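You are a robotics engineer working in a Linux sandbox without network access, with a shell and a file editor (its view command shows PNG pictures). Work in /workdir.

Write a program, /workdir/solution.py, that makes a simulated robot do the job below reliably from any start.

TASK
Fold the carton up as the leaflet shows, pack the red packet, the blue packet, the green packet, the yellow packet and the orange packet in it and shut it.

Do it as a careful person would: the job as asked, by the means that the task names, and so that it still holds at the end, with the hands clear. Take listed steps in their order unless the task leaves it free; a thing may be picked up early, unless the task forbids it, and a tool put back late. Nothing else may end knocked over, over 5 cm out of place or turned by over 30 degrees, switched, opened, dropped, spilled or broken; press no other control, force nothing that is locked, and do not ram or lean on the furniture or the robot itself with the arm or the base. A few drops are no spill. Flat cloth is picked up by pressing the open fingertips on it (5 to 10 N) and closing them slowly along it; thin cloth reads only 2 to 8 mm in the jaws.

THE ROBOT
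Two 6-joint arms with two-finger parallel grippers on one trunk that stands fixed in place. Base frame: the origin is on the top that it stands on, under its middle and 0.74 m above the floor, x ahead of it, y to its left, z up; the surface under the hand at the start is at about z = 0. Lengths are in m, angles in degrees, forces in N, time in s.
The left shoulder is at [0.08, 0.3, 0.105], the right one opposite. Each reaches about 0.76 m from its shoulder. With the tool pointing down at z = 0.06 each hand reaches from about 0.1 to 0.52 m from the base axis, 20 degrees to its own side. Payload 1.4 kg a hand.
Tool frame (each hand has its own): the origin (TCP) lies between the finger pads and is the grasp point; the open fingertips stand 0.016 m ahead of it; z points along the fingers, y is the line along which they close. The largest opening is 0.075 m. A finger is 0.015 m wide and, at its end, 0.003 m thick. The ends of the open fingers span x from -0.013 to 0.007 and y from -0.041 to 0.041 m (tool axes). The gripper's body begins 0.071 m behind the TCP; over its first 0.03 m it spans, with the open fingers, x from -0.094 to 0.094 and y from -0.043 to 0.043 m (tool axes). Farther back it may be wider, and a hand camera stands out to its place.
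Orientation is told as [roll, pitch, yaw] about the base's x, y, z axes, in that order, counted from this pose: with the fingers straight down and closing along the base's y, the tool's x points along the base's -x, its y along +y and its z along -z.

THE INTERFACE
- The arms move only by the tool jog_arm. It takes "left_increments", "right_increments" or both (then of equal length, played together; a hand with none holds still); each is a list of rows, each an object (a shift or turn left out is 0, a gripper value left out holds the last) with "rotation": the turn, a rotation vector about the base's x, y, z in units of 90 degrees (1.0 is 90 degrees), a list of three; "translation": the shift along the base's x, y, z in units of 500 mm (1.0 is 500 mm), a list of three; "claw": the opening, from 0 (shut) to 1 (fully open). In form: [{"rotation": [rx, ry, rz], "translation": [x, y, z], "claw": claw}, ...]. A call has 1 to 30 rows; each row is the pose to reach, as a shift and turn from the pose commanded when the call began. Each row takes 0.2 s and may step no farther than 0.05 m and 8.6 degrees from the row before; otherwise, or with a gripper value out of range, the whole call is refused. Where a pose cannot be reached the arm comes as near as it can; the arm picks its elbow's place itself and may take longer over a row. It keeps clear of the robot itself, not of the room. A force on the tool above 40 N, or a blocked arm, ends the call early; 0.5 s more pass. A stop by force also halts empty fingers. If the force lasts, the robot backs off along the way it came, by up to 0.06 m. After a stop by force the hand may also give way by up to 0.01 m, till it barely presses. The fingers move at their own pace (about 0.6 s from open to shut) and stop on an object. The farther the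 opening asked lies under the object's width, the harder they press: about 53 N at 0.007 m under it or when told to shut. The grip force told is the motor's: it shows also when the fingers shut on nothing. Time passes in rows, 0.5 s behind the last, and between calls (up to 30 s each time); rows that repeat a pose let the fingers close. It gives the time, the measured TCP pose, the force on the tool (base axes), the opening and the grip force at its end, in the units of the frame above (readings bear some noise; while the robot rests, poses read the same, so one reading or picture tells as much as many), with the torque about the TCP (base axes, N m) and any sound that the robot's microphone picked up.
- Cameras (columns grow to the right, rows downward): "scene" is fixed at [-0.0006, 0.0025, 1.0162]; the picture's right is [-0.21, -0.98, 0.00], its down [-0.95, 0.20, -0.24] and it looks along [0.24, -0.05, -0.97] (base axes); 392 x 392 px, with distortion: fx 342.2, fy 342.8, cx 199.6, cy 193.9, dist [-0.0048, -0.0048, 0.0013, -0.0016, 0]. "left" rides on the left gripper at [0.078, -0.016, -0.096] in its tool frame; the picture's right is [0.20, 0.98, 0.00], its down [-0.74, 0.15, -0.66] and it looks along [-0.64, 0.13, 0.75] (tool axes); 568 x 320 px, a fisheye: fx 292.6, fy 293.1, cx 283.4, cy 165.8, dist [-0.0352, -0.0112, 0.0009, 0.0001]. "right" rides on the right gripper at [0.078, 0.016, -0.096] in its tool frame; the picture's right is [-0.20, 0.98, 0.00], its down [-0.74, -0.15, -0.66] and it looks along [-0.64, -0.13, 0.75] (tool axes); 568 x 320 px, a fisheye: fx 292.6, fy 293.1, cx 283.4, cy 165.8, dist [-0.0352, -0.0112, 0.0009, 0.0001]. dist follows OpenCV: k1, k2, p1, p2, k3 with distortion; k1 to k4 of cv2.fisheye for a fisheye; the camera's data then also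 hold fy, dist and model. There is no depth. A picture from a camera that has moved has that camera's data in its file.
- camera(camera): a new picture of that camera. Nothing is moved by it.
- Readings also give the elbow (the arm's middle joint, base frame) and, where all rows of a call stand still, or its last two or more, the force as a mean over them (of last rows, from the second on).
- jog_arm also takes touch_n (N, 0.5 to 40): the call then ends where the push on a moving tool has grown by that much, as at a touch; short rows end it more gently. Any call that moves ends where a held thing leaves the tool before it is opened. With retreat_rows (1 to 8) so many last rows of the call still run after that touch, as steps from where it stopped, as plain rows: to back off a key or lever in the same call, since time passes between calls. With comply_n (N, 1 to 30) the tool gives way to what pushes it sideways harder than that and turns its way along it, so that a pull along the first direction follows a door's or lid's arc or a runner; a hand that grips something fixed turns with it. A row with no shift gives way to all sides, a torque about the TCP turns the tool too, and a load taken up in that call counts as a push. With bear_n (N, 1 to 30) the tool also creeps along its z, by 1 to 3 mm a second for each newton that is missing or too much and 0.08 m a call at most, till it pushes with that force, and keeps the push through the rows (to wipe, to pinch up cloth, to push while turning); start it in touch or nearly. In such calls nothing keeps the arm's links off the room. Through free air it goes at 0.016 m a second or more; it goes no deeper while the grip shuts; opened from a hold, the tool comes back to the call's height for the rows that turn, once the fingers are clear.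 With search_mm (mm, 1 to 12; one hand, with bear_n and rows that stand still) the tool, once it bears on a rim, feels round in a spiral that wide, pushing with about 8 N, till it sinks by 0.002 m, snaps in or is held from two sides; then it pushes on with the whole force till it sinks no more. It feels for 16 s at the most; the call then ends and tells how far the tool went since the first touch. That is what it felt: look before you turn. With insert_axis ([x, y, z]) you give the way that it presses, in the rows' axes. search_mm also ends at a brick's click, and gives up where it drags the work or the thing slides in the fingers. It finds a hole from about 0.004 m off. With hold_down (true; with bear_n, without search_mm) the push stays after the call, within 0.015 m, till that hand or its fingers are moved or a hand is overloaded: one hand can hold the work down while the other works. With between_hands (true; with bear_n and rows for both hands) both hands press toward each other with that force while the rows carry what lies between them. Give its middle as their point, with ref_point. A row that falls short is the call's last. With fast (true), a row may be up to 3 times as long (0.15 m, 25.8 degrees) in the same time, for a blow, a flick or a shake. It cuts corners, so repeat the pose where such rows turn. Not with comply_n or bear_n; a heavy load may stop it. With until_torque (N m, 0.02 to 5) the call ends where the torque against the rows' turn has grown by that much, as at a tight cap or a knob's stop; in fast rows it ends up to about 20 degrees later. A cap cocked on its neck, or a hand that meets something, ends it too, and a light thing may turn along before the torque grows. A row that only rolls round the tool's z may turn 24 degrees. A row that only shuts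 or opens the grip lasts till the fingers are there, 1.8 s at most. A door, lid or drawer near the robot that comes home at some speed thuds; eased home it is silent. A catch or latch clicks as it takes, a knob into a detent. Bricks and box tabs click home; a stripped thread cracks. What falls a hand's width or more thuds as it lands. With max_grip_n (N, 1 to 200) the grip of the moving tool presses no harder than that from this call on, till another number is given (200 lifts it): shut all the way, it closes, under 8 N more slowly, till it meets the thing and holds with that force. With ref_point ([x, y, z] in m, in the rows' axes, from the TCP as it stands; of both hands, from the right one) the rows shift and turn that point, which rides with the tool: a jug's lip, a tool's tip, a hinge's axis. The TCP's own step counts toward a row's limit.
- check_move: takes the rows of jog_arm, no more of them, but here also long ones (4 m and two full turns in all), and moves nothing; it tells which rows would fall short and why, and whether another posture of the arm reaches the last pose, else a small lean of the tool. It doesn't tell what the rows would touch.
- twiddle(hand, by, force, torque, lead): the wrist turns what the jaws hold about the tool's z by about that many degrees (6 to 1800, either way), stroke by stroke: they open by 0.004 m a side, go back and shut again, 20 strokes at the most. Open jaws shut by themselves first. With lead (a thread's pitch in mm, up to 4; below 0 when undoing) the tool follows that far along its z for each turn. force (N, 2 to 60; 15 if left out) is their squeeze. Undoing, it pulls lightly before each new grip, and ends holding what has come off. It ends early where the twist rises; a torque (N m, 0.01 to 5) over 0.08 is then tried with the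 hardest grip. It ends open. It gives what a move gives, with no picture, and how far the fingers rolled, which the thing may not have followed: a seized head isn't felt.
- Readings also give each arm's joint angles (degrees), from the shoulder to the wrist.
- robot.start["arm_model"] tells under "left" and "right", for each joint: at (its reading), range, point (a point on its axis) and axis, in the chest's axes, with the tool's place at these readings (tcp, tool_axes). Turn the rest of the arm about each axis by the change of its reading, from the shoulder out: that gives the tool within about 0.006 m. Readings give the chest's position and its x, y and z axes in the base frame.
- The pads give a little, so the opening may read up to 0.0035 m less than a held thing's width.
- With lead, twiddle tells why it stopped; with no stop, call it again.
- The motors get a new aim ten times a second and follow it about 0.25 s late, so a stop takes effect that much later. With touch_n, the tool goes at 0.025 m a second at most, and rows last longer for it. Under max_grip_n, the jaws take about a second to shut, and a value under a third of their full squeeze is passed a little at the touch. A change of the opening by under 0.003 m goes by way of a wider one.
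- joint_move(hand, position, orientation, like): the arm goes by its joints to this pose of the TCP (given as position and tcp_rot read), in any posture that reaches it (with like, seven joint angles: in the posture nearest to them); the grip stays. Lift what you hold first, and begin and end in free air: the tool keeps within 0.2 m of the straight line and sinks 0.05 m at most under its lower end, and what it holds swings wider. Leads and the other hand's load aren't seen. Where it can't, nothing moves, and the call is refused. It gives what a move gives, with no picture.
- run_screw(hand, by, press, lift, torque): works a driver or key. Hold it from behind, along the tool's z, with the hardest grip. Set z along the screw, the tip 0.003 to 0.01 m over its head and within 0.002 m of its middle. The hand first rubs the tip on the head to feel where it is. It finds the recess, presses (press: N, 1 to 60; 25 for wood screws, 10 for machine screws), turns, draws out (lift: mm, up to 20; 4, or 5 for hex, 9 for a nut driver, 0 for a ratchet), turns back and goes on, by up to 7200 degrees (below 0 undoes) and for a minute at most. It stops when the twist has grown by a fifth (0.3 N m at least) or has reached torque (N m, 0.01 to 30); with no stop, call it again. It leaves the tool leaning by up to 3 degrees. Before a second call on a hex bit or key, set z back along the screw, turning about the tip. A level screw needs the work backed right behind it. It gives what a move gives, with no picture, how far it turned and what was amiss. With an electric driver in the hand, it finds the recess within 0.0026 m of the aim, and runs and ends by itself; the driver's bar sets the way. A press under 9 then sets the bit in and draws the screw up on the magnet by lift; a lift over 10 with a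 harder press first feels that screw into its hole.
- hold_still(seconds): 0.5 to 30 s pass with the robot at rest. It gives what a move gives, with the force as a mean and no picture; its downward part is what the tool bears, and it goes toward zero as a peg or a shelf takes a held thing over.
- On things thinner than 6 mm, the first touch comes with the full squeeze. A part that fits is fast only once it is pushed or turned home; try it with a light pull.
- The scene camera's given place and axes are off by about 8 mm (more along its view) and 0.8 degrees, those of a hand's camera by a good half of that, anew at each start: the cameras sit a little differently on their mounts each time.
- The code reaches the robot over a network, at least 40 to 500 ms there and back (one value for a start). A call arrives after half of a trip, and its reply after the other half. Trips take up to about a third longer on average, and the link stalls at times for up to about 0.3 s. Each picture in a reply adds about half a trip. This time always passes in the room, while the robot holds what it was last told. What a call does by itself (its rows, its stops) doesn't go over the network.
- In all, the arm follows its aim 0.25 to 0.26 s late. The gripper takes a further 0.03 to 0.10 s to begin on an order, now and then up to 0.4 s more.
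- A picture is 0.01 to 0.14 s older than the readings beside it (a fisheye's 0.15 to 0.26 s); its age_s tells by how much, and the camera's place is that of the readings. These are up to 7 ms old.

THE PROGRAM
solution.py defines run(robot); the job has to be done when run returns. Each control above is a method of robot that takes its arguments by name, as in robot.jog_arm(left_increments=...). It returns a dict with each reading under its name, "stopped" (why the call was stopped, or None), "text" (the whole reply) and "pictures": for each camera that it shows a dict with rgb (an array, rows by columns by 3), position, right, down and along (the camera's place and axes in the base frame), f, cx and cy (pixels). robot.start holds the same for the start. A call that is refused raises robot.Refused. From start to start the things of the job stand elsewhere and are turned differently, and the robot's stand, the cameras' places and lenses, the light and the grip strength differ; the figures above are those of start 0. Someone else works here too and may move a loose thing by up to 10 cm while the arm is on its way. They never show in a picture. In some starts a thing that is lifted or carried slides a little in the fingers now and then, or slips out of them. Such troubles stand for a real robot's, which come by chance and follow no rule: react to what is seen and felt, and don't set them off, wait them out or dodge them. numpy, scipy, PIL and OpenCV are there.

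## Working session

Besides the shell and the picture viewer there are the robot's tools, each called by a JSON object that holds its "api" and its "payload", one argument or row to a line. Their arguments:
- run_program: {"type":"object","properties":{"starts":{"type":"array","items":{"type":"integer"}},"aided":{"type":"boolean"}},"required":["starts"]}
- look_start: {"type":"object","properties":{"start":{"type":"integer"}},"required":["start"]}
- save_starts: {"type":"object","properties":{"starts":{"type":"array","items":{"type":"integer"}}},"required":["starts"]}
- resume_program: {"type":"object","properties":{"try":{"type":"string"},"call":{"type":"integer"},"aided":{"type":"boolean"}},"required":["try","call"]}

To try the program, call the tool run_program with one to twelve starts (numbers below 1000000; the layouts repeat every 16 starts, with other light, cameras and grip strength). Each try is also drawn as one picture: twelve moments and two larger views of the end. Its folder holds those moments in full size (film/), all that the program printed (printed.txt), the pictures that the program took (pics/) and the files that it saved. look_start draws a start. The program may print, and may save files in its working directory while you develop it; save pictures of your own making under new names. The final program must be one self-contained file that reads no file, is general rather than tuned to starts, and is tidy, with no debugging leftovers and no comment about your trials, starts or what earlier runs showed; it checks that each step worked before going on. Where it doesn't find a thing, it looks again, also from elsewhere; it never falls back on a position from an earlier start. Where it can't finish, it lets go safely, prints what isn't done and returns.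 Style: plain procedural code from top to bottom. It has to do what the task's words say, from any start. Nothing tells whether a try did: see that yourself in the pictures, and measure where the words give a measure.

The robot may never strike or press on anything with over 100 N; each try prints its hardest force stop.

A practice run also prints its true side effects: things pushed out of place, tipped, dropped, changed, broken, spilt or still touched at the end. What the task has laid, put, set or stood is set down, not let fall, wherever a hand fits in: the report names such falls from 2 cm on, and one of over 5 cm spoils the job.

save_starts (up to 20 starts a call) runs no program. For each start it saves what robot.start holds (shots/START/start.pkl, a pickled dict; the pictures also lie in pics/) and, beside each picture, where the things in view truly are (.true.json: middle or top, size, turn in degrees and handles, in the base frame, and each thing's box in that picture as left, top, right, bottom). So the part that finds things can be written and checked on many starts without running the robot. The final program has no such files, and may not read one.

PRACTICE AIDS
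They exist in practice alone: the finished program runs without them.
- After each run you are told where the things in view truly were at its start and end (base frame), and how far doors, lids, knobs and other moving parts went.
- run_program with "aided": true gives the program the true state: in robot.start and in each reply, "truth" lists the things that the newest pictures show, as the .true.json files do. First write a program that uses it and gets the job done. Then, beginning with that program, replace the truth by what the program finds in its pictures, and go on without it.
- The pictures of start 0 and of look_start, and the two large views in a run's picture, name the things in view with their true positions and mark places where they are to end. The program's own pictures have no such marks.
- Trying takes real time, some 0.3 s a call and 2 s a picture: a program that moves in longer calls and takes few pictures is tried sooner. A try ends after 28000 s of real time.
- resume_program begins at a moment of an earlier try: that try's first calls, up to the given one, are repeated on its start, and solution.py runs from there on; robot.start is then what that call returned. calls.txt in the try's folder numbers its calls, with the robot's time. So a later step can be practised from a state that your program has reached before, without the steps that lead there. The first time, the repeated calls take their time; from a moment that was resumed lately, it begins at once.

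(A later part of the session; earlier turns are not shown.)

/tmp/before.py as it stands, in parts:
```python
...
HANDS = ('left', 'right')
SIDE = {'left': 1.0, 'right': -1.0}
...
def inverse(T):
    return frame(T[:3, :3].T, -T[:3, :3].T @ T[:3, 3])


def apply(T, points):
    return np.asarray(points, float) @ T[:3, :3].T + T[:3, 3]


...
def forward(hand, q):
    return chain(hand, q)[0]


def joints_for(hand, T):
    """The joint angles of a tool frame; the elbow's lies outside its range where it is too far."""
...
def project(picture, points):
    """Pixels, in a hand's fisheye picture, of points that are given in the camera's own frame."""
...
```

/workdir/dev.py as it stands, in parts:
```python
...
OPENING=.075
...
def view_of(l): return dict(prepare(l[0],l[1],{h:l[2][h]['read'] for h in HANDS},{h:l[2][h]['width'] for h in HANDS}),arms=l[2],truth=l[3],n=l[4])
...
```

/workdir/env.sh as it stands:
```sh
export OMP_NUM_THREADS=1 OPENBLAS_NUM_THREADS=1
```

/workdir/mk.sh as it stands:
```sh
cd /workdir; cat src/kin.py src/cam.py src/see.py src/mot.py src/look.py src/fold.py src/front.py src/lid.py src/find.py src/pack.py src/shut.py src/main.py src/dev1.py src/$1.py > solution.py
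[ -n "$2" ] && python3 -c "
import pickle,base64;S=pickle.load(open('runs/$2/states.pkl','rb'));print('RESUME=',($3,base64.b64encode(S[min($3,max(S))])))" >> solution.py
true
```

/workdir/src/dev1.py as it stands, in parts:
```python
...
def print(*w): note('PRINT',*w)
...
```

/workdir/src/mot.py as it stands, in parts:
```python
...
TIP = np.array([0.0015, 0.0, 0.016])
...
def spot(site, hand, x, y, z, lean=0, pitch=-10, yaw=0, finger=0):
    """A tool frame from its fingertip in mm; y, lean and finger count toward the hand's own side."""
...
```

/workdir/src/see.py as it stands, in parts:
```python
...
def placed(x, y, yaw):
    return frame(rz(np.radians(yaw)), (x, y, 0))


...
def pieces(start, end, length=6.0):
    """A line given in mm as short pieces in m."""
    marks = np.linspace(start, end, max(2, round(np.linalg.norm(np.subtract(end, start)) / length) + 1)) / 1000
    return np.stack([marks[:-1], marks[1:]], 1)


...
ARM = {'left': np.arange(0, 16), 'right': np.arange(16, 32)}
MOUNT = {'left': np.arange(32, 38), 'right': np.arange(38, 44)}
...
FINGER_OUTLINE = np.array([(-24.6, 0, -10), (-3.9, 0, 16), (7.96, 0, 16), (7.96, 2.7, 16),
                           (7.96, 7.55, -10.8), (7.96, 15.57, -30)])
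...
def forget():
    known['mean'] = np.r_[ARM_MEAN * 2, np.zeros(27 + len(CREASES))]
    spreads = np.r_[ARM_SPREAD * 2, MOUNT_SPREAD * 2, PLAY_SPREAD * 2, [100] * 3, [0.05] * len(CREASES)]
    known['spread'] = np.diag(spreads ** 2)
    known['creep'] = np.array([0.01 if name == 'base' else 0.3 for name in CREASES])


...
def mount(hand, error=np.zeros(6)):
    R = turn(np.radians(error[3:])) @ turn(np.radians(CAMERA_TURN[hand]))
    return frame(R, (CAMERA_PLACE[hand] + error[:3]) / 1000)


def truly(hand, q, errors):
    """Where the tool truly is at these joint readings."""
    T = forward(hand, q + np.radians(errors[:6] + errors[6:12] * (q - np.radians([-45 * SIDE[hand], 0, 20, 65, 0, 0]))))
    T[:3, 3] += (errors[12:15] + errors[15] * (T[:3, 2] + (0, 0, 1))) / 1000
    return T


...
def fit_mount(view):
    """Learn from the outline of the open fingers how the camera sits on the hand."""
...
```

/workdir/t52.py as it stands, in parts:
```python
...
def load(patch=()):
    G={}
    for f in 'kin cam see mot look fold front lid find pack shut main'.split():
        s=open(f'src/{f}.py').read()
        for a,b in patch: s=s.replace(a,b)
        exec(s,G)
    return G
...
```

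View /workdir/runs/073_start211/film.png

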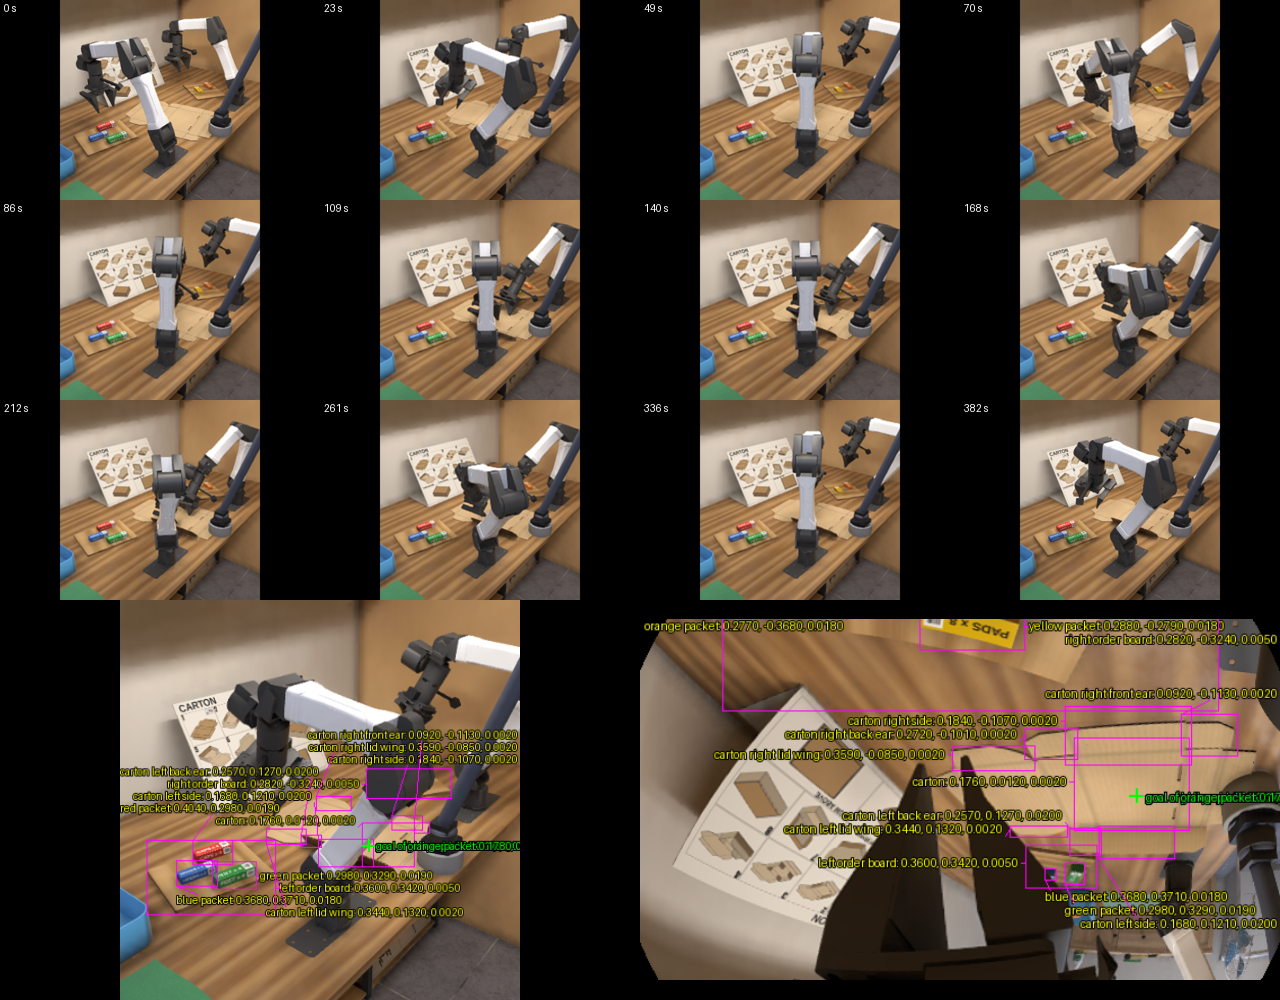

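View /workdir/runs/073_start209/film.png

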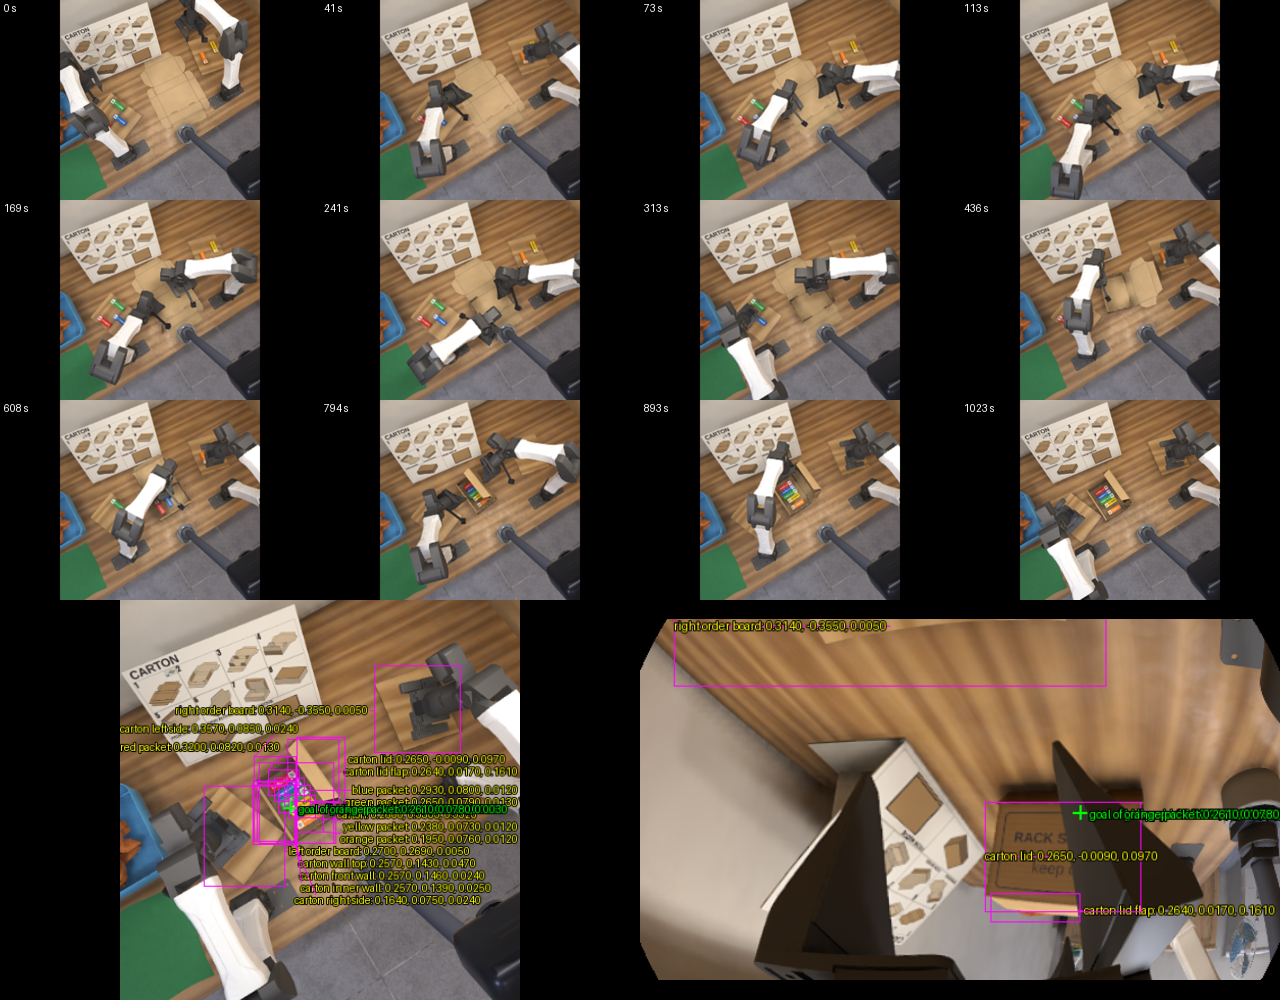

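```bash
cd /workdir && cut -c1-150 runs/073_start211/calls.txt | sed -n 1,140p | awk '{print}' | cut -c1-110 | head -150 | tail -105
```

```text
33 75.3 s camera
34 78.5 s jog_arm
35 78.5 s camera
36 81.3 s jog_arm
37 81.4 s camera
38 83.6 s jog_arm
39 83.7 s camera
40 86.4 s jog_arm
41 86.5 s camera
42 90.0 s jog_arm
43 90.0 s camera
44 93.0 s jog_arm
45 93.1 s camera
46 95.3 s jog_arm
47 95.4 s camera
48 97.9 s jog_arm
49 98.0 s camera
50 103.8 s jog_arm
51 109.5 s jog_arm
52 112.0 s hold_still
53 114.7 s jog_arm
54 117.4 s jog_arm
55 124.1 s jog_arm
56 126.7 s jog_arm
57 127.9 s jog_arm
58 129.0 s jog_arm
59 130.2 s jog_arm
60 131.4 s jog_arm
61 132.6 s jog_arm
62 133.8 s jog_arm
63 134.9 s jog_arm
64 137.5 s hold_still
65 140.1 s jog_arm
66 143.5 s jog_arm
67 147.6 s jog_arm
68 149.6 s jog_arm
69 152.8 s jog_arm
70 156.6 s jog_arm
71 156.7 s camera
72 156.8 s camera
73 167.8 s jog_arm
74 170.4 s jog_arm
75 172.8 s jog_arm
76 175.7 s jog_arm
77 180.2 s hold_still
78 183.4 s jog_arm
79 186.8 s jog_arm
80 186.9 s camera
81 187.1 s camera
82 199.2 s jog_arm
83 201.8 s jog_arm
84 204.2 s jog_arm
85 207.0 s jog_arm
86 211.6 s hold_still
87 214.8 s jog_arm
88 218.3 s jog_arm
89 218.4 s camera
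90 218.5 s camera
91 230.0 s jog_arm
92 232.6 s jog_arm
93 235.0 s jog_arm
94 237.8 s jog_arm
95 242.3 s hold_still
96 245.5 s jog_arm
97 248.9 s jog_arm
98 249.0 s camera
99 249.1 s camera
100 260.8 s jog_arm
101 263.4 s jog_arm
102 265.8 s jog_arm
103 268.6 s jog_arm
104 273.1 s hold_still
105 276.4 s jog_arm
106 279.8 s jog_arm
107 279.9 s camera
108 280.0 s camera
109 291.4 s jog_arm
110 294.0 s jog_arm
111 296.4 s jog_arm
112 298.4 s jog_arm
113 301.6 s jog_arm
114 305.0 s jog_arm
115 305.1 s camera
116 305.2 s camera
117 315.9 s jog_arm
118 318.5 s jog_arm
119 321.3 s jog_arm
120 324.1 s jog_arm
121 328.7 s hold_still
122 331.9 s jog_arm
123 335.5 s jog_arm
124 335.6 s camera
125 335.7 s camera
126 349.5 s jog_arm
127 352.1 s jog_arm
128 354.5 s jog_arm
129 357.3 s jog_arm
130 361.9 s hold_still
131 365.1 s jog_arm
132 368.5 s jog_arm
133 368.6 s camera
134 368.7 s camera
135 377.4 s jog_arm
136 379.6 s jog_arm
137 381.8 s jog_arm
```

```bash
cd /workdir && sh mk.sh e0 && cat d.sh br2.sh
```

```text
awk -v A=$2 -v B=$3 '{n=($1=="!")?$2:$1} n+0>=A&&n+0<=B' runs/$1/notes.txt | cut -c1-${4:-175}
for r in runs/$1_*; do echo "${r#runs/}:"; grep -E "PRINT|TROUBLE|LOST| ! " $r/notes.txt | grep -v "click" | cut -c1-${2:-120} | head -${3:-8}; grep LOOK $r/notes.txt | tail -1; done
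```

{"api": "run_program", "payload": {
  "starts": [209,211],
  "aided": true
}}

```text
start 209: the program ran to its end; ended at 833 s after 352 calls; force stops 0; side effects: none; picture: runs/074_start209/film.png
truly, at the start (base frame, m): carton middle [0.185, -0.067, 0.002], turned -95.0 degrees; red packet middle [0.277, 0.331, 0.019], turned 22.0 degrees; carton inside top [0.187, -0.067, 0.003], turned -95.0 degrees; blue packet middle [0.242, 0.258, 0.018], turned 22.0 degrees; green packet middle [0.318, 0.229, 0.019], turned 22.0 degrees; yellow packet middle [0.325, -0.398, 0.018], turned 168.0 degrees; orange packet middle [0.302, -0.312, 0.018], turned 168.0 degrees; right order board middle [0.314, -0.355, 0.005], turned 78.0 degrees; carton right lid wing middle [0.351, -0.19, 0.002], turned to 0.0 degrees (shut 90.0, open 0.0); left order board middle [0.27, 0.269, 0.005], turned -68.0 degrees; carton right back ear middle [0.263, -0.193, 0.002], turned to 0.0 degrees (shut 90.0, open 0.0); carton lid flap middle [0.437, -0.089, 0.002], turned to 0.0 degrees (shut 90.0, open 0.0); carton lid middle [0.358, -0.082, 0.002], turned to -0.0 degrees (shut 90.0, open 0.0); carton right side middle [0.175, -0.185, 0.002], turned to 0.0 degrees (shut 90.0, open 0.0); carton leaflet middle [0.573, 0.071, 0.133], turned -97.0 degrees; carton back wall middle [0.274, -0.074, 0.002], turned to -0.0 degrees (shut 90.0, open 0.0)
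truly, at the end (base frame, m): carton inside top [0.268, 0.025, 0.003], turned -174.0 degrees; left order board middle [0.27, 0.269, 0.005], turned -68.0 degrees; right order board middle [0.314, -0.355, 0.005], turned 78.0 degrees; carton wall top middle [0.262, 0.09, 0.047], turned to 81.9 degrees (shut 90.0, open 0.0); carton front wall middle [0.261, 0.093, 0.024], turned to 89.4 degrees (shut 90.0, open 0.0); carton inner wall middle [0.262, 0.086, 0.025], turned to 97.1 degrees (shut 90.0, open 0.0); carton lid flap middle [0.263, 0.081, 0.022], turned to 83.9 degrees (shut 90.0, open 0.0); carton back wall middle [0.275, -0.041, 0.024], turned to 87.4 degrees (shut 90.0, open 0.0); carton lid middle [0.269, 0.02, 0.043], turned to 95.6 degrees (shut 90.0, open 0.0); carton left side middle [0.364, 0.036, 0.024], turned to 90.5 degrees (shut 90.0, open 0.0); carton right side middle [0.172, 0.017, 0.024], turned to 89.8 degrees (shut 90.0, open 0.0); carton right lid wing middle [0.178, 0.012, 0.026], turned to 92.6 degrees (shut 90.0, open 0.0); orange t-shirt middle [0.411, 0.579, 0.035], its own corners (two of the hem, then the upper outer ends) [[0.383, 0.545, 0.006], [0.394, 0.603, 0.005], [0.379, 0.665, 0.005], [0.448, 0.531, 0.005]], the middle of its top edge [0.427, 0.635, 0.026], 20% lying open; blue washing tub middle [0.4, 0.58, 0.035], turned -90.0 degrees; dish cloth middle [0.116, 0.594, 0.0], its own corners [[-0.011, 0.724, 0.001], [-0.016, 0.475, 0.001], [0.237, 0.468, 0.001], [0.241, 0.717, 0.001]], 100% lying open; carton leaflet middle [0.573, 0.071, 0.133], turned -97.0 degrees
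truly, parts that move: carton right lid wing turns from 90 (shut) to 0 (open) degrees: 0 at the start, 0 to 157.6 on the way, 92.6 at the end; carton right back ear turns from 90 (shut) to 0 (open) degrees: 0 at the start, -27.9 to 152.8 on the way, 89.6 at the end; carton lid flap turns from 90 (shut) to 0 (open) degrees: 0 at the start, -19.5 to 115 on the way, 83.9 at the end; carton lid turns from 90 (shut) to 0 (open) degrees: -0 at the start, -1 to 95.6 on the way, 95.6 at the end; carton right side turns from 90 (shut) to 0 (open) degrees: 0 at the start, 0 to 146.7 on the way, 89.8 at the end; carton back wall turns from 90 (shut) to 0 (open) degrees: -0 at the start, -1 to 90.6 on the way, 87.4 at the end; carton left side turns from 90 (shut) to 0 (open) degrees: 0 at the start, 0 to 155.6 on the way, 90.5 at the end; carton left back ear turns from 90 (shut) to 0 (open) degrees: 0 at the start, -61.5 to 151.5 on the way, 89.4 at the end

start 211: the program ran to its end; ended at 436 s after 149 calls; force stops 0; side effects: none; picture: runs/074_start211/film.png
truly, at the start (base frame, m): carton middle [0.185, 0.024, 0.002], turned -78.0 degrees; red packet middle [0.404, 0.298, 0.019], turned -106.0 degrees; carton inside top [0.186, 0.024, 0.003], turned -78.0 degrees; blue packet middle [0.368, 0.371, 0.018], turned -106.0 degrees; green packet middle [0.298, 0.329, 0.019], turned -106.0 degrees; yellow packet middle [0.288, -0.279, 0.018], turned -33.0 degrees; orange packet middle [0.277, -0.368, 0.018], turned -33.0 degrees; left order board middle [0.36, 0.342, 0.005], turned 164.0 degrees; right order board middle [0.282, -0.324, 0.005], turned -123.0 degrees; carton left lid wing middle [0.334, 0.167, 0.002], turned to 0.0 degrees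 (shut 90.0, open 0.0); carton left back ear middle [0.247, 0.159, 0.002], turned to 0.0 degrees (shut 90.0, open 0.0); carton lid flap middle [0.432, 0.076, 0.002], turned to 0.0 degrees (shut 90.0, open 0.0); carton lid middle [0.354, 0.06, 0.002], turned to -0.0 degrees (shut 90.0, open 0.0); carton right back ear middle [0.296, -0.074, 0.002], turned to 0.0 degrees (shut 90.0, open 0.0); carton right lid wing middle [0.379, -0.046, 0.002], turned to 0.0 degrees (shut 90.0, open 0.0); carton right side middle [0.209, -0.093, 0.002], turned to 0.0 degrees (shut 90.0, open 0.0)
truly, at the end (base frame, m): carton middle [0.176, 0.016, 0.002], turned -86.0 degrees; red packet middle [0.404, 0.298, 0.019], turned -106.0 degrees; carton inside top [0.177, 0.016, 0.003], turned -86.0 degrees; blue packet middle [0.368, 0.371, 0.018], turned -106.0 degrees; green packet middle [0.298, 0.329, 0.019], turned -106.0 degrees; yellow packet middle [0.288, -0.279, 0.018], turned -33.0 degrees; orange packet middle [0.277, -0.368, 0.018], turned -33.0 degrees; right order board middle [0.282, -0.324, 0.005], turned -123.0 degrees; left order board middle [0.36, 0.342, 0.005], turned 164.0 degrees; carton left back ear middle [0.257, 0.13, 0.02], turned to 0.0 degrees (shut 90.0, open 0.0); carton left side middle [0.168, 0.124, 0.021], turned to 57.2 degrees (shut 90.0, open 0.0); carton left lid wing middle [0.344, 0.136, 0.002], turned to 0.1 degrees (shut 90.0, open 0.0); carton right back ear middle [0.272, -0.097, 0.002], turned to 0.1 degrees (shut 90.0, open 0.0); carton right side middle [0.184, -0.103, 0.002], turned to 0.1 degrees (shut 90.0, open 0.0); carton right lid wing middle [0.358, -0.081, 0.002], turned to 0.2 degrees (shut 90.0, open 0.0); carton left front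 ear middle [0.077, 0.118, 0.02], turned to 0.0 degrees (shut 90.0, open 0.0)
truly, parts that move: carton left lid wing turns from 90 (shut) to 0 (open) degrees: 0 at the start, 0 to 0.2 on the way, 0.1 at the end; carton left back ear turns from 90 (shut) to 0 (open) degrees: 0 at the start, 0 to 0 on the way, 0 at the end; carton lid flap turns from 90 (shut) to 0 (open) degrees: 0 at the start, 0 to 0.2 on the way, 0.2 at the end; carton lid turns from 90 (shut) to 0 (open) degrees: -0 at the start, -0 to 0.1 on the way, -0 at the end; carton right back ear turns from 90 (shut) to 0 (open) degrees: 0 at the start, 0 to 0.1 on the way, 0.1 at the end; carton right lid wing turns from 90 (shut) to 0 (open) degrees: 0 at the start, 0 to 0.2 on the way, 0.2 at the end; carton right side turns from 90 (shut) to 0 (open) degrees: 0 at the start, 0 to 0.1 on the way, 0.1 at the end; carton left side turns from 90 (shut) to 0 (open) degrees: 0 at the start, 0 to 98.7 on the way, 57.2 at the end
```

```bash
cd /workdir; sh d.sh 074_start211 10 112 190
```

```text
15 slide_blank box=171,12,2,7,0 red=404,298,19,-106,0 blu=368,371,18,-106,0 gre=298,329,19,-106,0 yel=288,-279,18,-33,0 ora=277,-368,18,-33,0 | l 158,75,69 e3,3,-1 f0,-1,-2 w0/46 | r 136,-80
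18 LOOK l 0.73 170,10,7 err -1,-2,0 1s
20 slide_blank box=173,14,2,6,0 | l 155,77,68 e4,3,-2 f0,0,-3 w0/46 | r 136,-78,70 e0,0,0 f2,0,-2 w0/46
23 LOOK l 0.73 172,12,6 err -1,-2,0 1s
25 slide_blank | l 155,78,71 e4,4,1 f0,1,-2 w0/46 | r 137,-78,72 e2,0,2 f0,-1,-2 w0/46
28 LOOK l 0.75 173,13,6 err 0,-1,0 1s
30 slide_blank box=173,15,2,5,0 | l 153,78,71 e3,3,1 f0,0,-2 w0/46 | r 135,-76,71 e-1,1,1 f0,-1,-3 w0/46
33 LOOK l 0.76 173,14,5 err 0,-1,0 1s
35 slide_blank box=174,16,2,5,0 | l 153,78,70 e4,4,0 f0,0,-3 w0/46 | r 136,-78,69 e1,-1,-1 f1,0,-2 w0/46
38 LOOK l 0.75 174,15,5 err 0,-1,0 1s
40 slide_blank box=174,17,2,5,0 | l 154,76,69 e5,3,-1 f1,0,-3 w0/46 | r 135,-77,71 e-1,1,1 f-1,0,-2 w0/46
43 LOOK l 0.76 174,16,5 err 0,-1,0 1s
45 LOOK l 0.81 174,18,5 err 0,1,0 0s
47 LOOK l 0.80 171,27,4 err -3,10,-1 10s
49 LOOK l 0.78 172,27,5 err -2,10,0 0s
51 LOOK l 0.72 172,25,5 err -2,8,0 0s
53 LOOK r 0.74 171,23,4 err -3,6,-1 0s
55 LOOK r 0.85 171,23,5 err -3,6,0 0s
57 LOOK r 0.74 177,17,4 err 3,0,-1 10s
59 LOOK r 0.68 175,18,4 err 1,1,-1 0s
60 lift_side box=174,18,2,5,0 | l -1,116,-4 e-4,6,-8 f0,1,2 w75/0 | r -7,-46,1 e-7,-4,-4 f-1,6,13 w0/46
61 lift_side box=175,15,2,4,0 LS=33 | l 3,97,17 e3,-7,2 f-2,19,3 w75/0 | r -5,-43,1 e-6,-4,-4 f0,-7,20 w0/46
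62 rest LS=34
63 lift_side LS=14 | l -4,119,17 e-5,0,2 f1,-3,-1 w75/0 | r -9,-46,-1 e-10,-6,-6 f1,-1,20 w0/46
64 lift_side | l -6,120,-4 e-6,7,-8 f1,0,2 w75/0 | r -9,-46,-1 e-10,-6,-6 f1,-2,19 w0/46
66 lift_side LS=97 | l 5,60,24 e5,-36,-1 f-3,8,-2 w75/0 | r -6,-44,1 e-7,-5,-4 f1,-4,20 w0/45
67 lift_side | l 5,60,23 e5,-35,-2 f-3,8,-2 w75/0
68 lift_side | l 5,61,23 e5,-33,-4 f-2,8,-3 w75/0
69 lift_side | l 5,60,22 e5,-32,-6 f-2,8,-3 w75/1
70 lift_side | l 6,60,22 e5,-30,-7 f-2,6,-2 w75/0
71 lift_side | l 6,61,22 e6,-28,-8 f-3,7,-3 w75/0
72 lift_side LS=98 | l 6,60,22 e6,-27,-9 f-2,6,-3 w75/0
73 lift_side LS=99 | l 6,60,22 e6,-25,-9 f-1,7,-2 w75/0
74 rest
75 lift_side LS=57 | l 0,116,24 e-1,1,0 f2,-3,-1 w75/0 | r -8,-46,-2 e-9,-7,-7 f0,-1,19 w0/46
76 fold_side | l -1,111,29 e-1,2,0 f0,2,1 w75/0
77 fold_side | l 6,51,79 e5,-17,18 f-2,3,-2 w75/0
78 let_go | l 5,51,85 e0,-1,0 f1,0,-2 w75/0
79 let_go box=174,14,2,4,0 | r -8,-44,94 e-1,1,9 f0,0,-3 w15/0
82 LOOK l 0.72 174,15,4 err 0,1,0 LS=57(+0) LF=0(+0) LB=0(+0) 5s
83 fold_side box=175,14,2,4,0 | l -1,115,93 e0,2,0 f2,-1,2 w75/0 | r -5,-38,3 e-4,-3,-2 f0,2,14 w0/46
84 fold_side LS=58 | l -5,95,51 e-4,2,-1 f-2,3,-2 w75/0
85 fold_side LS=57 | l 2,56,74 e3,-13,13 f-1,3,-1 w75/0
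86 fold_side | l -5,43,33 e-4,6,-13 f1,0,2 w75/0
87 rest
88 fold_side | l 0,60,90 e1,0,2 f0,-1,-2 w75/0 | r 3,-31,72 e3,4,7 f0,-1,-2 w0/46
91 LOOK l 0.70 175,15,4 err 0,1,0 LS=57(+0) LF=-8(-8) LB=0(+0) 6s
92 fold_side | l -1,115,94 e-1,2,1 f0,-1,1 w75/0 | r -5,-37,4 e-5,-2,-1 f-1,3,14 w0/46
93 fold_side | l -3,96,52 e-2,2,-1 f-2,4,-2 w75/0
94 fold_side | l 2,57,76 e2,-12,14 f-1,2,-1 w75/0
95 fold_side | l -3,44,34 e-3,7,-12 f1,2,2 w75/0
96 rest
97 fold_side | l 1,61,88 e1,1,-1 f-1,-1,-2 w75/0 | r 1,-32,72 e1,2,7 f-1,-1,-2 w0/46
100 LOOK l 0.72 175,15,4 err 0,1,0 LS=57(+0) LF=0(+0) LB=-1(-1) 7s
101 fold_side box=175,15,2,4,0 | l 1,114,95 e1,2,2 f2,-1,2 w74/0 | r -4,-40,3 e-4,-4,-2 f-1,2,15 w0/46
102 fold_side LS=58 | l -3,94,51 e-3,2,-2 f-1,3,-2 w74/0
103 fold_side LS=57 | l 3,55,75 e3,-12,14 f-1,3,-1 w74/0
104 fold_side | l -3,42,33 e-3,6,-13 f1,1,2 w74/0
105 rest
106 fold_side | l 0,60,90 e0,1,2 f-1,-1,-2 w74/0 | r 1,-33,71 e1,3,6 f1,0,-2 w0/46
109 LOOK l 0.72 175,16,4 err 0,1,0 LS=57(+0) LF=2(+2) LB=0(+0) 6s
110 fold_side | l 0,114,95 e-1,1,1 f0,-2,2 w75/0 | r -4,-38,3 e-5,-3,-2 f-1,2,15 w0/46
111 fold_side LS=59 | l -2,94,52 e-3,2,-1 f-2,2,-1 w75/0
112 fold_side LS=57 | l 3,55,74 e3,-13,13 f0,2,-2 w75/0
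```

```bash
cd /workdir && . ./env.sh; sh d.sh 074_start211 0 15 220; ls -d runs/*_start3 runs/*_start19 runs/*_start35 2>/dev/null; for f in t4?.py t5?.py; do echo "== $f $(wc -l <$f)"; head -c 330 $f | tr '\n' ';' | cut -c1-330; echo; done
```

```text
15 slide_blank box=171,12,2,7,0 red=404,298,19,-106,0 blu=368,371,18,-106,0 gre=298,329,19,-106,0 yel=288,-279,18,-33,0 ora=277,-368,18,-33,0 | l 158,75,69 e3,3,-1 f0,-1,-2 w0/46 | r 136,-80,70 e0,-2,0 f0,1,-2 w0/46
PRINT raising the left side wall: the finger stuck under the wall
PRINT Stopped: raising the left side wall did not work. Not done: raising the left side wall, raising the right side wall, folding the ears, locking the front wall, folding the back wall, the wings and the flap, packing 
runs/005_start3
runs/049_start3
runs/052_start3
runs/054_start3
runs/055_start3
runs/061_start3
runs/063_start35
== t40.py 21
from dev import *;import itertools;rows=[];crops=[];for r in sorted(glob.glob('runs/049_*'),key=lambda s:int(s.split('start')[1])):;    s=int(r.split('start')[1]);T=truth(s%16);best={};    for v in views(r[5:]):;        C=inverse(eye_frame(v,known['mean']));        for n,t in T.items():;            if 'packet' not in n: continue

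== t41.py 13
import cv2,numpy as np;np.set_printoptions(precision=2,suppress=True,linewidth=200);m=cv2.imread('v/m.png')[...,::-1].astype(np.float32);for i,n in enumerate('red blue green yellow orange'.split()):;    out=[];bg=[];    for j in range(10):;        c=m[130*i:130*i+130,130*j:130*j+130];h=cv2.cvtColor(c/255,cv2.COLOR_RGB2HSV);     

== t42.py 21
from dev import *;exec(open('src/find.py').read());out=[];bad=[];t0=time.time();N=0;for r in sorted(glob.glob('runs/049_*'),key=lambda s:int(s.split('start')[1]))[::2]:;    s=int(r.split('start')[1]);T=truth(s%16);    for v in views(r[5:]):;        C=inverse(eye_frame(v,known['mean']));        for n in SIZES:;            t=T[n+'

== t43.py 7
from dev import *;exec(open('src/mot.py').read());for z in (.012,.075,.1,.12):;    print(z,[ (r,int(joint_room('left',frame(DOWN,(.06+r,.3,z+.016)))),int(joint_room('left',frame(rz(1.57)@DOWN,(.06+r,.3,z+.016))))) for r in (.08,.1,.13,.16,.2,.25,.3,.35,.4,.44,.48)]);for pl in [(215,258,120,0,-4,-15),(198,380,120,0,-4,30),(115,45

== t44.py 8
from dev import *;exec(open('src/find.py').read().replace("    points, pixels = ground","    global SHAPE;SHAPE=shape\n    points, pixels = ground"));L={l[4]:l for l in pickle.load(open(f'runs/{sys.argv[1]}/log.pkl','rb'))};out=[];for a in sys.argv[2:]:;    n,name=a.split(':');l=L[int(n)];known.update(pickle.loads(l[5])[0]);v=vi

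== t45.py 15
from dev import *;src=open('src/find.py').read();def cases(runs):;    for r in runs:;        L={l[4]:l for l in pickle.load(open(f'runs/{r}/log.pkl','rb'))};        for line in open(f'runs/{r}/notes.txt'):;            w=line.split();            if len(w)>2 and w[1]=='SEES' and w[2]!='no': yield L[int(w[0])],w[2];C=list(cases(sys

== t46.py 13
from dev import *;import re;for r in sorted(glob.glob(f'runs/{sys.argv[1]}_*')):;    S={};sees=[];last=None;    for line in open(r+'/notes.txt'):;        w=line.split();        if w[1]=='SEES': sees.append(w);continue;        if w[1] in('LOOK',) or w[0] in('!','PRINT'): continue;        S.update(dict(x.split('=') for x in line.s

== t47.py 14
"""replay looks: t47.py 'run:n ...' doubts shapes [prior]""";from dev import *;for f in 'mot look fold front lid find pack shut'.split(): exec(open(f'src/{f}.py').read());s=open('src/dev1.py').read();exec(s[s.index('SHORT='):s.index('def true_box')]);_b=believe;def believe(f):;    global FIT;FIT=f;_b(f);for a in sys.argv[1].spli

== t50.py 35
"""joint margins of each step over the calibrations of all runs""";import pickle,glob,sys,numpy as np,collections;G={};for f in 'kin cam see mot look fold front lid find pack shut main'.split(): exec(open(f'src/{f}.py').read(),G);globals().update({k:v for k,v in G.items() if not k.startswith('__')});M=collections.defaultdict(lis

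== t51.py 9
import numpy as np;for f in 'kin cam see mot look fold front lid find pack shut main'.split(): exec(open(f'src/{f}.py').read());np.set_printoptions(precision=0,suppress=True,linewidth=200);for goal,x in (((.27,.02,-108),-10),((.27,.02,-108),10),((.29,.02,-108),0),((.27,.02,-100),0),((.27,0,-108),0),((.27,.02,-92),0),((.27,.02,-1

== t52.py 31
"""clearance of the commanded poses over the calibrations of the runs""";import os,pickle,glob,sys,numpy as np,collections,sim;def load(patch=()):;    G={};    for f in 'kin cam see mot look fold front lid find pack shut main'.split():;        s=open(f'src/{f}.py').read();        for a,b in patch: s=s.replace(a,b);        exec(s

== t53.py 12
import glob,re,collections;import numpy as np;rows=[];for f in sorted(glob.glob('runs/0[5-6]*/notes.txt')):;    for l in open(f):;        m=re.search(r'^(\d+) (take_front|leave_front).*\| l (-?\d+),(-?\d+),(-?\d+) e.* w(\d+)/(\d+)',l);        if m: rows.append((f[5:-10],m[2],int(m[1]),*map(int,m.groups()[2:])));for kind in('take

== t54.py 12
import glob,re,sys;import numpy as np;T=[];Fa=[];for f in sorted(glob.glob('runs/0[6-9]*/notes.txt')):;    if f[5:8]<'062': continue;    for l in open(f):;        m=re.search(r'SEES (\w+) ([\d.]+) (-?\d+) (\S+) err (\S+)',l);        if m:;            e=np.array(m[5].split(','),int);p=np.array(m[4].split(','),int);            (T 

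== t55.py 93
from ed import *;def wrap(f,before,after,indent):;    sub(f+'.py',before+' '+after,before+'\n'+' '*indent+after);wrap('see',"< -0.999","for child, (parent, _)",27);sub('see.py',", names=names, ends=[part[1] for part in parts])",", names=names)");sub('see.py',"""# One state, in mm and degrees: each arm's errors (six joint zeros, 
```

```bash
cd /workdir && . ./env.sh; cat dev.py; cat t47.py; cat src/kin.py | sed -n 1,98p | grep -n "^def\|^[A-Z]"; nproc
```

```text
import pickle,sys,os,glob,json
for f in ('kin','cam'): exec(open(f'/workdir/src/{f}.py').read())
from mont import mont
np.set_printoptions(precision=2,suppress=True,linewidth=170)
def rect(pic,C,s=2.5,z=0.003,xr=(-0.2,0.3),yr=(-0.17,0.17)):
    X,Y=np.meshgrid(np.arange(xr[0],xr[1],0.001/s),np.arange(yr[1],yr[0],-0.001/s))
    P=np.stack([X,Y,X*0+z],-1)
    return sample(np.ascontiguousarray(pic['rgb'][...,::-1]),project(pic,apply(inverse(C),P)))
import time,copy
from tr import truth
exec(open('/workdir/src/see.py').read())
forget();KNOWN0=copy.deepcopy(known)
def views(run):
    L=pickle.load(open(f'runs/{run}/log.pkl','rb'))
    return [dict(prepare(l[0],l[1],{h:l[2][h]['read'] for h in HANDS},{h:l[2][h].get('width',l[2][h]['claw']*.075) for h in HANDS}),arms=l[2],truth=l[3],n=l[4]) for l in L if l[0] in HANDS]
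OPENING=.075
def drawn(view,fit,s=1,text=''):
    v=cv2.resize(view['rgb'][...,::-1],None,fx=s,fy=s,interpolation=cv2.INTER_CUBIC)
    for e,h,w in zip(fit['ends'],fit['hits'],fit['worth']):
        if w>0: cv2.circle(v,tuple(((e.mean(0)+.5)*s-.5).round().astype(int)),1,(0,160,0) if h>.4*w else (255,0,0),-1)
    v=v[::-1,::-1].copy();cv2.putText(v,text,(4,14),0,.5,(0,255,255),1);return v
CEN={'carton':(0,0),'carton lid':(173.1,0),'carton lid flap':(252.7,0),'carton back wall':(89.1,0),'carton front wall':(-89,0),'carton wall top':(-114.9,0),'carton inner wall':(-140.9,0)}
for h in HANDS: CEN.update({f'carton {h} {n}':(x,y*SIDE[h]) for n,x,y in (('side',0,119),('back ear',88.5,119.7),('front ear',-92.3,119.7),('lid wing',175.7,108.7))})
def true_place(T):
    from scipy.optimize import least_squares
    K=[k for k in CEN if k in T];f=lambda x:np.concatenate([apply(placed(x[0],x[1],x[2]),(*CEN[k],0))[:2]-np.array(T[k]['centre'][:2])*1000 for k in K])
    c=T['carton'];r=least_squares(f,[c['centre'][0]*1000,c['centre'][1]*1000,c['yaw']+90]);return r.x
def view_of(l): return dict(prepare(l[0],l[1],{h:l[2][h]['read'] for h in HANDS},{h:l[2][h]['width'] for h in HANDS}),arms=l[2],truth=l[3],n=l[4])
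def drawn_all(V,fit,s=1):
    cut=np.cumsum([len(e) for e in fit['ends']])
    return [drawn(v,dict(ends=e,hits=h,worth=w),s,str(v['n'])+v['hand']) for v,e,h,w in zip(V,fit['ends'],np.split(fit['hits'],cut),np.split(fit['worth'],cut))]
"""replay looks: t47.py 'run:n ...' doubts shapes [prior]"""
from dev import *
for f in 'mot look fold front lid find pack shut'.split(): exec(open(f'src/{f}.py').read())
s=open('src/dev1.py').read();exec(s[s.index('SHORT='):s.index('def true_box')])
_b=believe
def believe(f):
    global FIT;FIT=f;_b(f)
for a in sys.argv[1].split():
    r,n=a.split(':');n=int(n);L={l[4]:l for l in pickle.load(open(f'runs/{r}/log.pkl','rb'))}
    k,w,_=pickle.loads(L[n-1][5]);restore(k,w);V={L[i][0]:view_of(L[i]) for i in(n-1,n)};take_view=V.get
    for x,y in eval(sys.argv[4] if len(sys.argv)>4 else '{}').items(): expect(x,y,3)
    D,S=eval(sys.argv[2]),eval(sys.argv[3]);t=time.time();ok=look(list(V),D,S);c=L[n][3]['carton'];ok=(ok,'%.2f'%share_found(FIT),(known['mean'][PLACE][:2]-np.array(c['centre'][:2])*1000).round(),round(bend('base')),c['tilt'])
    T={SHORT[k]:t['now'] for k,t in L[n][3].items() if k in SHORT}
    print(a,ok,*['%s=%d(%d)'%(MINE[c],bend(c),T.get(MINE[c],999)) for c in CREASES if c in [*D,*(S or())]],'%.0fs'%(time.time()-t))
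9:HANDS = ('left', 'right')
10:SIDE = {'left': 1.0, 'right': -1.0}
13:DOWN = np.diag([-1.0, 1.0, -1.0])
14:FLANGE = np.array([[0.0, 0, 1], [0, 1, 0], [-1, 0, 0]])
15:WRIST_TO_TCP = np.array([0.044, 0.0, 0.1663])
16:UPPER, FORE, FORE_RISE, WRIST = 0.264, 0.245, 0.06, 0.074
17:Q_LOW = np.radians([-148, -88, -88, -88, -88, -118])
18:Q_HIGH = np.radians([148, 118, 85, 88, 88, 118])
21:def rx(a):
26:def ry(a):
31:def rz(a):
36:def turn(vector):
40:def turn_vector(R):
44:def frame(R=np.eye(3), p=(0, 0, 0)):
50:def inverse(T):
54:def apply(T, points):
58:def chain(hand, q):
74:def forward(hand, q):
78:def joints_for(hand, T):
96:def tool_read(reply, hand):
1
```

```bash
cd /workdir && . ./env.sh; cat > t60.py <<'EOF'
"""belief of the arms' calibration over a run: t60.py run calls"""
from dev import *
for f in 'mot look fold'.split(): exec(open(f'src/{f}.py').read())
np.set_printoptions(precision=1,suppress=True,linewidth=220)
REF={h:joints_for(h,spot(placed(.178,0,0),h,0,120,10,38,-6,finger=37.5)) for h in HANDS}
def off(k,h):
    P=TIP+[0,SIDE[h]*.0375,0]
    f=lambda m:(apply(truly(h,REF[h],m),P)-apply(forward(h,REF[h]),P))*1000
    m=k['mean'][ARM[h]];J=np.array([(f(m+e*.01)-f(m))/.01 for e in np.eye(16)]).T
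    return f(m),np.sqrt(np.diag(J@k['spread'][np.ix_(ARM[h],ARM[h])]@J.T))
if __name__=='__main__':
  for r in sys.argv[1].split():
    S=pickle.load(open(f'runs/{r}/states.pkl','rb'))
    for n in eval(sys.argv[2]):
        k=pickle.loads(S[min(n,max(S))])[0]
        for h in sys.argv[3].split(): print(r,n,h[0],*off(k,h),k['mean'][ARM[h]][[0,1,2,3,4,5,12,13,14,15]],k['mean'][MOUNT[h]])
EOF
python3 t60.py 074_start211 "(3,5,7,13,18,43,45,47,49,51,59,82,149)" left; python3 t60.py "063_start35 061_start3" "(3,5,7,13,45,400)" left
```

```text
074_start211 3 l [ -0.3   9.4 -10.5] [7.9 4.6 2.3] [-0.1  0.3  0.4  0.2  2.1 -0.4  0.4 -0.9 -2.7 -6. ] [ 3.5 -8.7 -3.5 -0.   0.2  0.3]
074_start211 5 l [  3.5   9.6 -10.9] [7.5 4.3 2.1] [ 0.   0.5  0.3 -0.4  1.6  2.3  1.1 -0.8 -2.7 -6. ] [ 3.8 -8.4 -4.5 -0.   0.4  0.5]
074_start211 7 l [  2.   11.8 -13.6] [7.4 4.1 1.7] [ 0.1  0.4  0.6 -0.3  1.7  3.1  1.1 -0.9 -3.1 -6.1] [ 4.4 -8.3 -4.4 -0.   0.3  0.5]
074_start211 13 l [ -3.1  12.3 -13.9] [5.8 3.2 1.7] [-0.4  0.3  0.7 -0.2  1.6  3.6 -2.4  0.1 -3.2 -6.2] [ 4.4 -8.4 -4.4 -0.1  0.4  0.5]
074_start211 18 l [ -2.2  13.3 -14.5] [5.5 3.1 1.7] [-0.4  0.3  0.7 -0.3  1.6  3.7 -1.3  1.  -3.4 -6.3] [ 4.5 -8.4 -4.3 -0.1  0.3  0.5]
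074_start211 43 l [  0.5  15.5 -16.5] [4.6 3.  1.7] [-0.3  0.3  0.9 -0.5  1.5  3.8  1.4  2.9 -5.  -6.4] [ 4.7 -8.3 -4.1 -0.   0.2  0.5]
074_start211 45 l [ -0.8  13.8 -16.2] [4.6 3.  1.7] [-0.5  0.1  1.  -0.3  1.6  3.2  1.6  2.4 -5.1 -4.8] [ 4.9 -8.3 -3.7 -0.   0.1  0.6]
074_start211 47 l [  0.6  11.5 -13. ] [3.2 2.4 1.3] [-0.6  0.2  0.9 -0.4  1.3  3.   1.8  3.1 -3.9 -3.1] [ 4.7 -8.7 -3.7 -0.3  0.2  0.6]
074_start211 49 l [  0.3  11.3 -12.7] [3.2 2.4 1.1] [-0.6  0.2  0.8 -0.4  1.3  2.9  0.7  3.3 -4.1 -3.4] [ 4.7 -8.6 -3.7 -0.2  0.3  0.6]
074_start211 51 l [  0.5  11.2 -12.7] [3.2 2.4 1.1] [-0.6  0.   0.9 -0.3  1.4  3.   1.1  4.2 -4.4 -0.7] [ 4.6 -8.8 -3.1 -0.2  0.2  0.4]
074_start211 59 l [  2.    9.8 -13.2] [2.8 2.1 1.1] [-0.7 -0.1  0.9 -0.3  1.5  3.   2.8  3.2 -5.1 -0.2] [ 4.8 -8.4 -3.2 -0.1  0.3  0.5]
074_start211 82 l [  2.3   9.9 -13.3] [2.8 2.2 1.1] [-0.7 -0.1  0.9 -0.3  1.5  3.   3.1  3.5 -5.2 -0.2] [ 4.9 -8.4 -3.2 -0.1  0.3  0.5]
074_start211 149 l [  3.2  10.4 -13.3] [2.9 2.3 1.3] [-0.7 -0.2  0.9 -0.3  1.5  2.9  3.9  4.  -5.3 -0.1] [ 5.  -8.3 -3.1 -0.1  0.3  0.6]
063_start35 3 l [-1.5  8.8 -6.5] [7.8 4.5 2.2] [-0.1  0.1 -0.2  1.   1.8 -0.3 -0.5 -0.8 -1.8 -6. ] [ 2.1  1.9  7.7 -0.2  0.4 -0.2]
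063_start35 5 l [ 1.4 10.7 -7.2] [7.5 4.2 2. ] [-0.  -0.  -0.2  1.   1.8  2.7 -0.2 -0.8 -1.7 -5.9] [ 2.1  2.4  7.6 -0.1  0.4 -0. ]
063_start35 7 l [ 1.6 10.8 -7. ] [7.4 4.1 1.6] [-0.   0.  -0.3  1.1  1.8  2.8 -0.2 -0.8 -1.6 -6. ] [ 2.   2.2  7.6 -0.1  0.5 -0.1]
063_start35 13 l [-3.3  8.9 -7.2] [5.8 3.2 1.6] [-0.8  0.  -0.3  1.1  1.7  3.5 -2.9 -1.5 -1.6 -6.2] [ 1.9  2.   7.6 -0.2  0.5 -0.2]
063_start35 45 l [-2.9  8.2 -6.1] [5.2 2.8 0.9] [-0.8  0.  -0.2  0.8  1.6  3.2 -3.9 -1.  -1.1 -6. ] [ 1.9  2.1  7.4 -0.1  0.6 -0.1]
063_start35 400 l [-3.7  6.8 -4. ] [3.2 2.3 0.9] [-0.5  0.5 -0.6  0.9  1.6  3.5 -6.2 -1.8  0.2 -5.1] [ 1.7  1.8  7.5 -0.2  0.6 -0.2]
061_start3 3 l [-0.6  8.4 -5.7] [7.8 4.5 2.2] [-0.1  0.  -0.3  0.9  1.7 -0.1 -0.5 -0.5 -1.7 -6. ] [-2.6  2.2  9.2 -0.2  0.2 -0.1]
061_start3 5 l [ 1.9 10.9 -6.8] [7.5 4.2 1.9] [ 0.  -0.  -0.3  1.   1.7  3.1 -0.1 -0.6 -1.7 -5.9] [-2.4  2.7  9.3 -0.1  0.1  0.1]
061_start3 7 l [ 1.6 11.3 -6.9] [7.4 4.1 1.6] [ 0.  -0.  -0.3  1.1  1.7  3.2 -0.1 -0.6 -1.6 -6. ] [-2.5  2.5  9.4 -0.2  0.1  0. ]
061_start3 13 l [-1.9  9.2 -7. ] [5.8 3.2 1.6] [-0.6 -0.  -0.3  1.1  1.6  3.7 -1.9 -1.6 -1.6 -6.1] [-2.6  2.3  9.4 -0.2  0.1 -0. ]
061_start3 45 l [-1.4  8.3 -6.1] [5.2 2.8 0.9] [-0.6 -0.  -0.2  0.9  1.6  3.5 -2.6 -1.2 -1.1 -5.7] [-2.5  2.3  9.4 -0.2  0.1 -0. ]
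061_start3 400 l [-2.2  6.8 -4.4] [3.2 2.3 0.9] [-0.4  0.5 -0.6  1.   1.6  3.9 -5.  -2.  -0.1 -4.8] [-2.8  1.8  9.6 -0.4  0.1 -0.2]
```

```bash
cd /workdir && . ./env.sh; cat > t61.py <<'EOF'
"""draw the mount fit: t61.py run hand"""
from dev import *
r,hand=sys.argv[1:3]
L=[l for l in pickle.load(open(f'runs/{r}/log.pkl','rb')) if l[0]==hand][:3]
out=[]
for l in L:
    forget();v=view_of(l);f=fit_mount(v);print(f['mean'][MOUNT[hand]],f['hits'].sum()/f['worth'].sum(),f['score'],np.sqrt(np.diag(f['spread']))[MOUNT[hand]])
    outline = FINGER_OUTLINE + (0, OPENING * 500, 0)
    im=cv2.resize(v['rgb'][...,::-1],None,fx=2.5,fy=2.5,interpolation=cv2.INTER_CUBIC)
    for fin in (outline, outline[::-1] * (1, -1, 1)):
        P=np.vstack([pieces(a,b,2.5).mean(1) for a,b in zip(fin,fin[1:])])
        for p in project(v,apply(inverse(mount(hand,f['mean'][MOUNT[hand]])),P)): cv2.circle(im,tuple(((p+.5)*2.5-.5).round().astype(int)),1,(0,255,0),-1)
    out.append(im[330:,200:1300])
cv2.imwrite('v/m.png',np.vstack(out[:2]))
EOF
python3 t61.py 074_start211 left
```

```text
[ 4.06 -8.26 -4.19  0.17  0.01  0.37] 0.3256289857209454 -6.187934816702551 [1.13 1.43 1.52 0.45 0.48 0.62]
[11.28 -8.82  3.83 -0.    0.26  0.32] 0.9461425619539098 33.39639880482067 [0.91 1.35 1.18 0.36 0.46 0.56]
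[11.27 -8.86  3.82  0.01  0.28  0.31] 0.948534674271928 33.6904310029698 [0.9  1.35 1.18 0.36 0.46 0.56]
```

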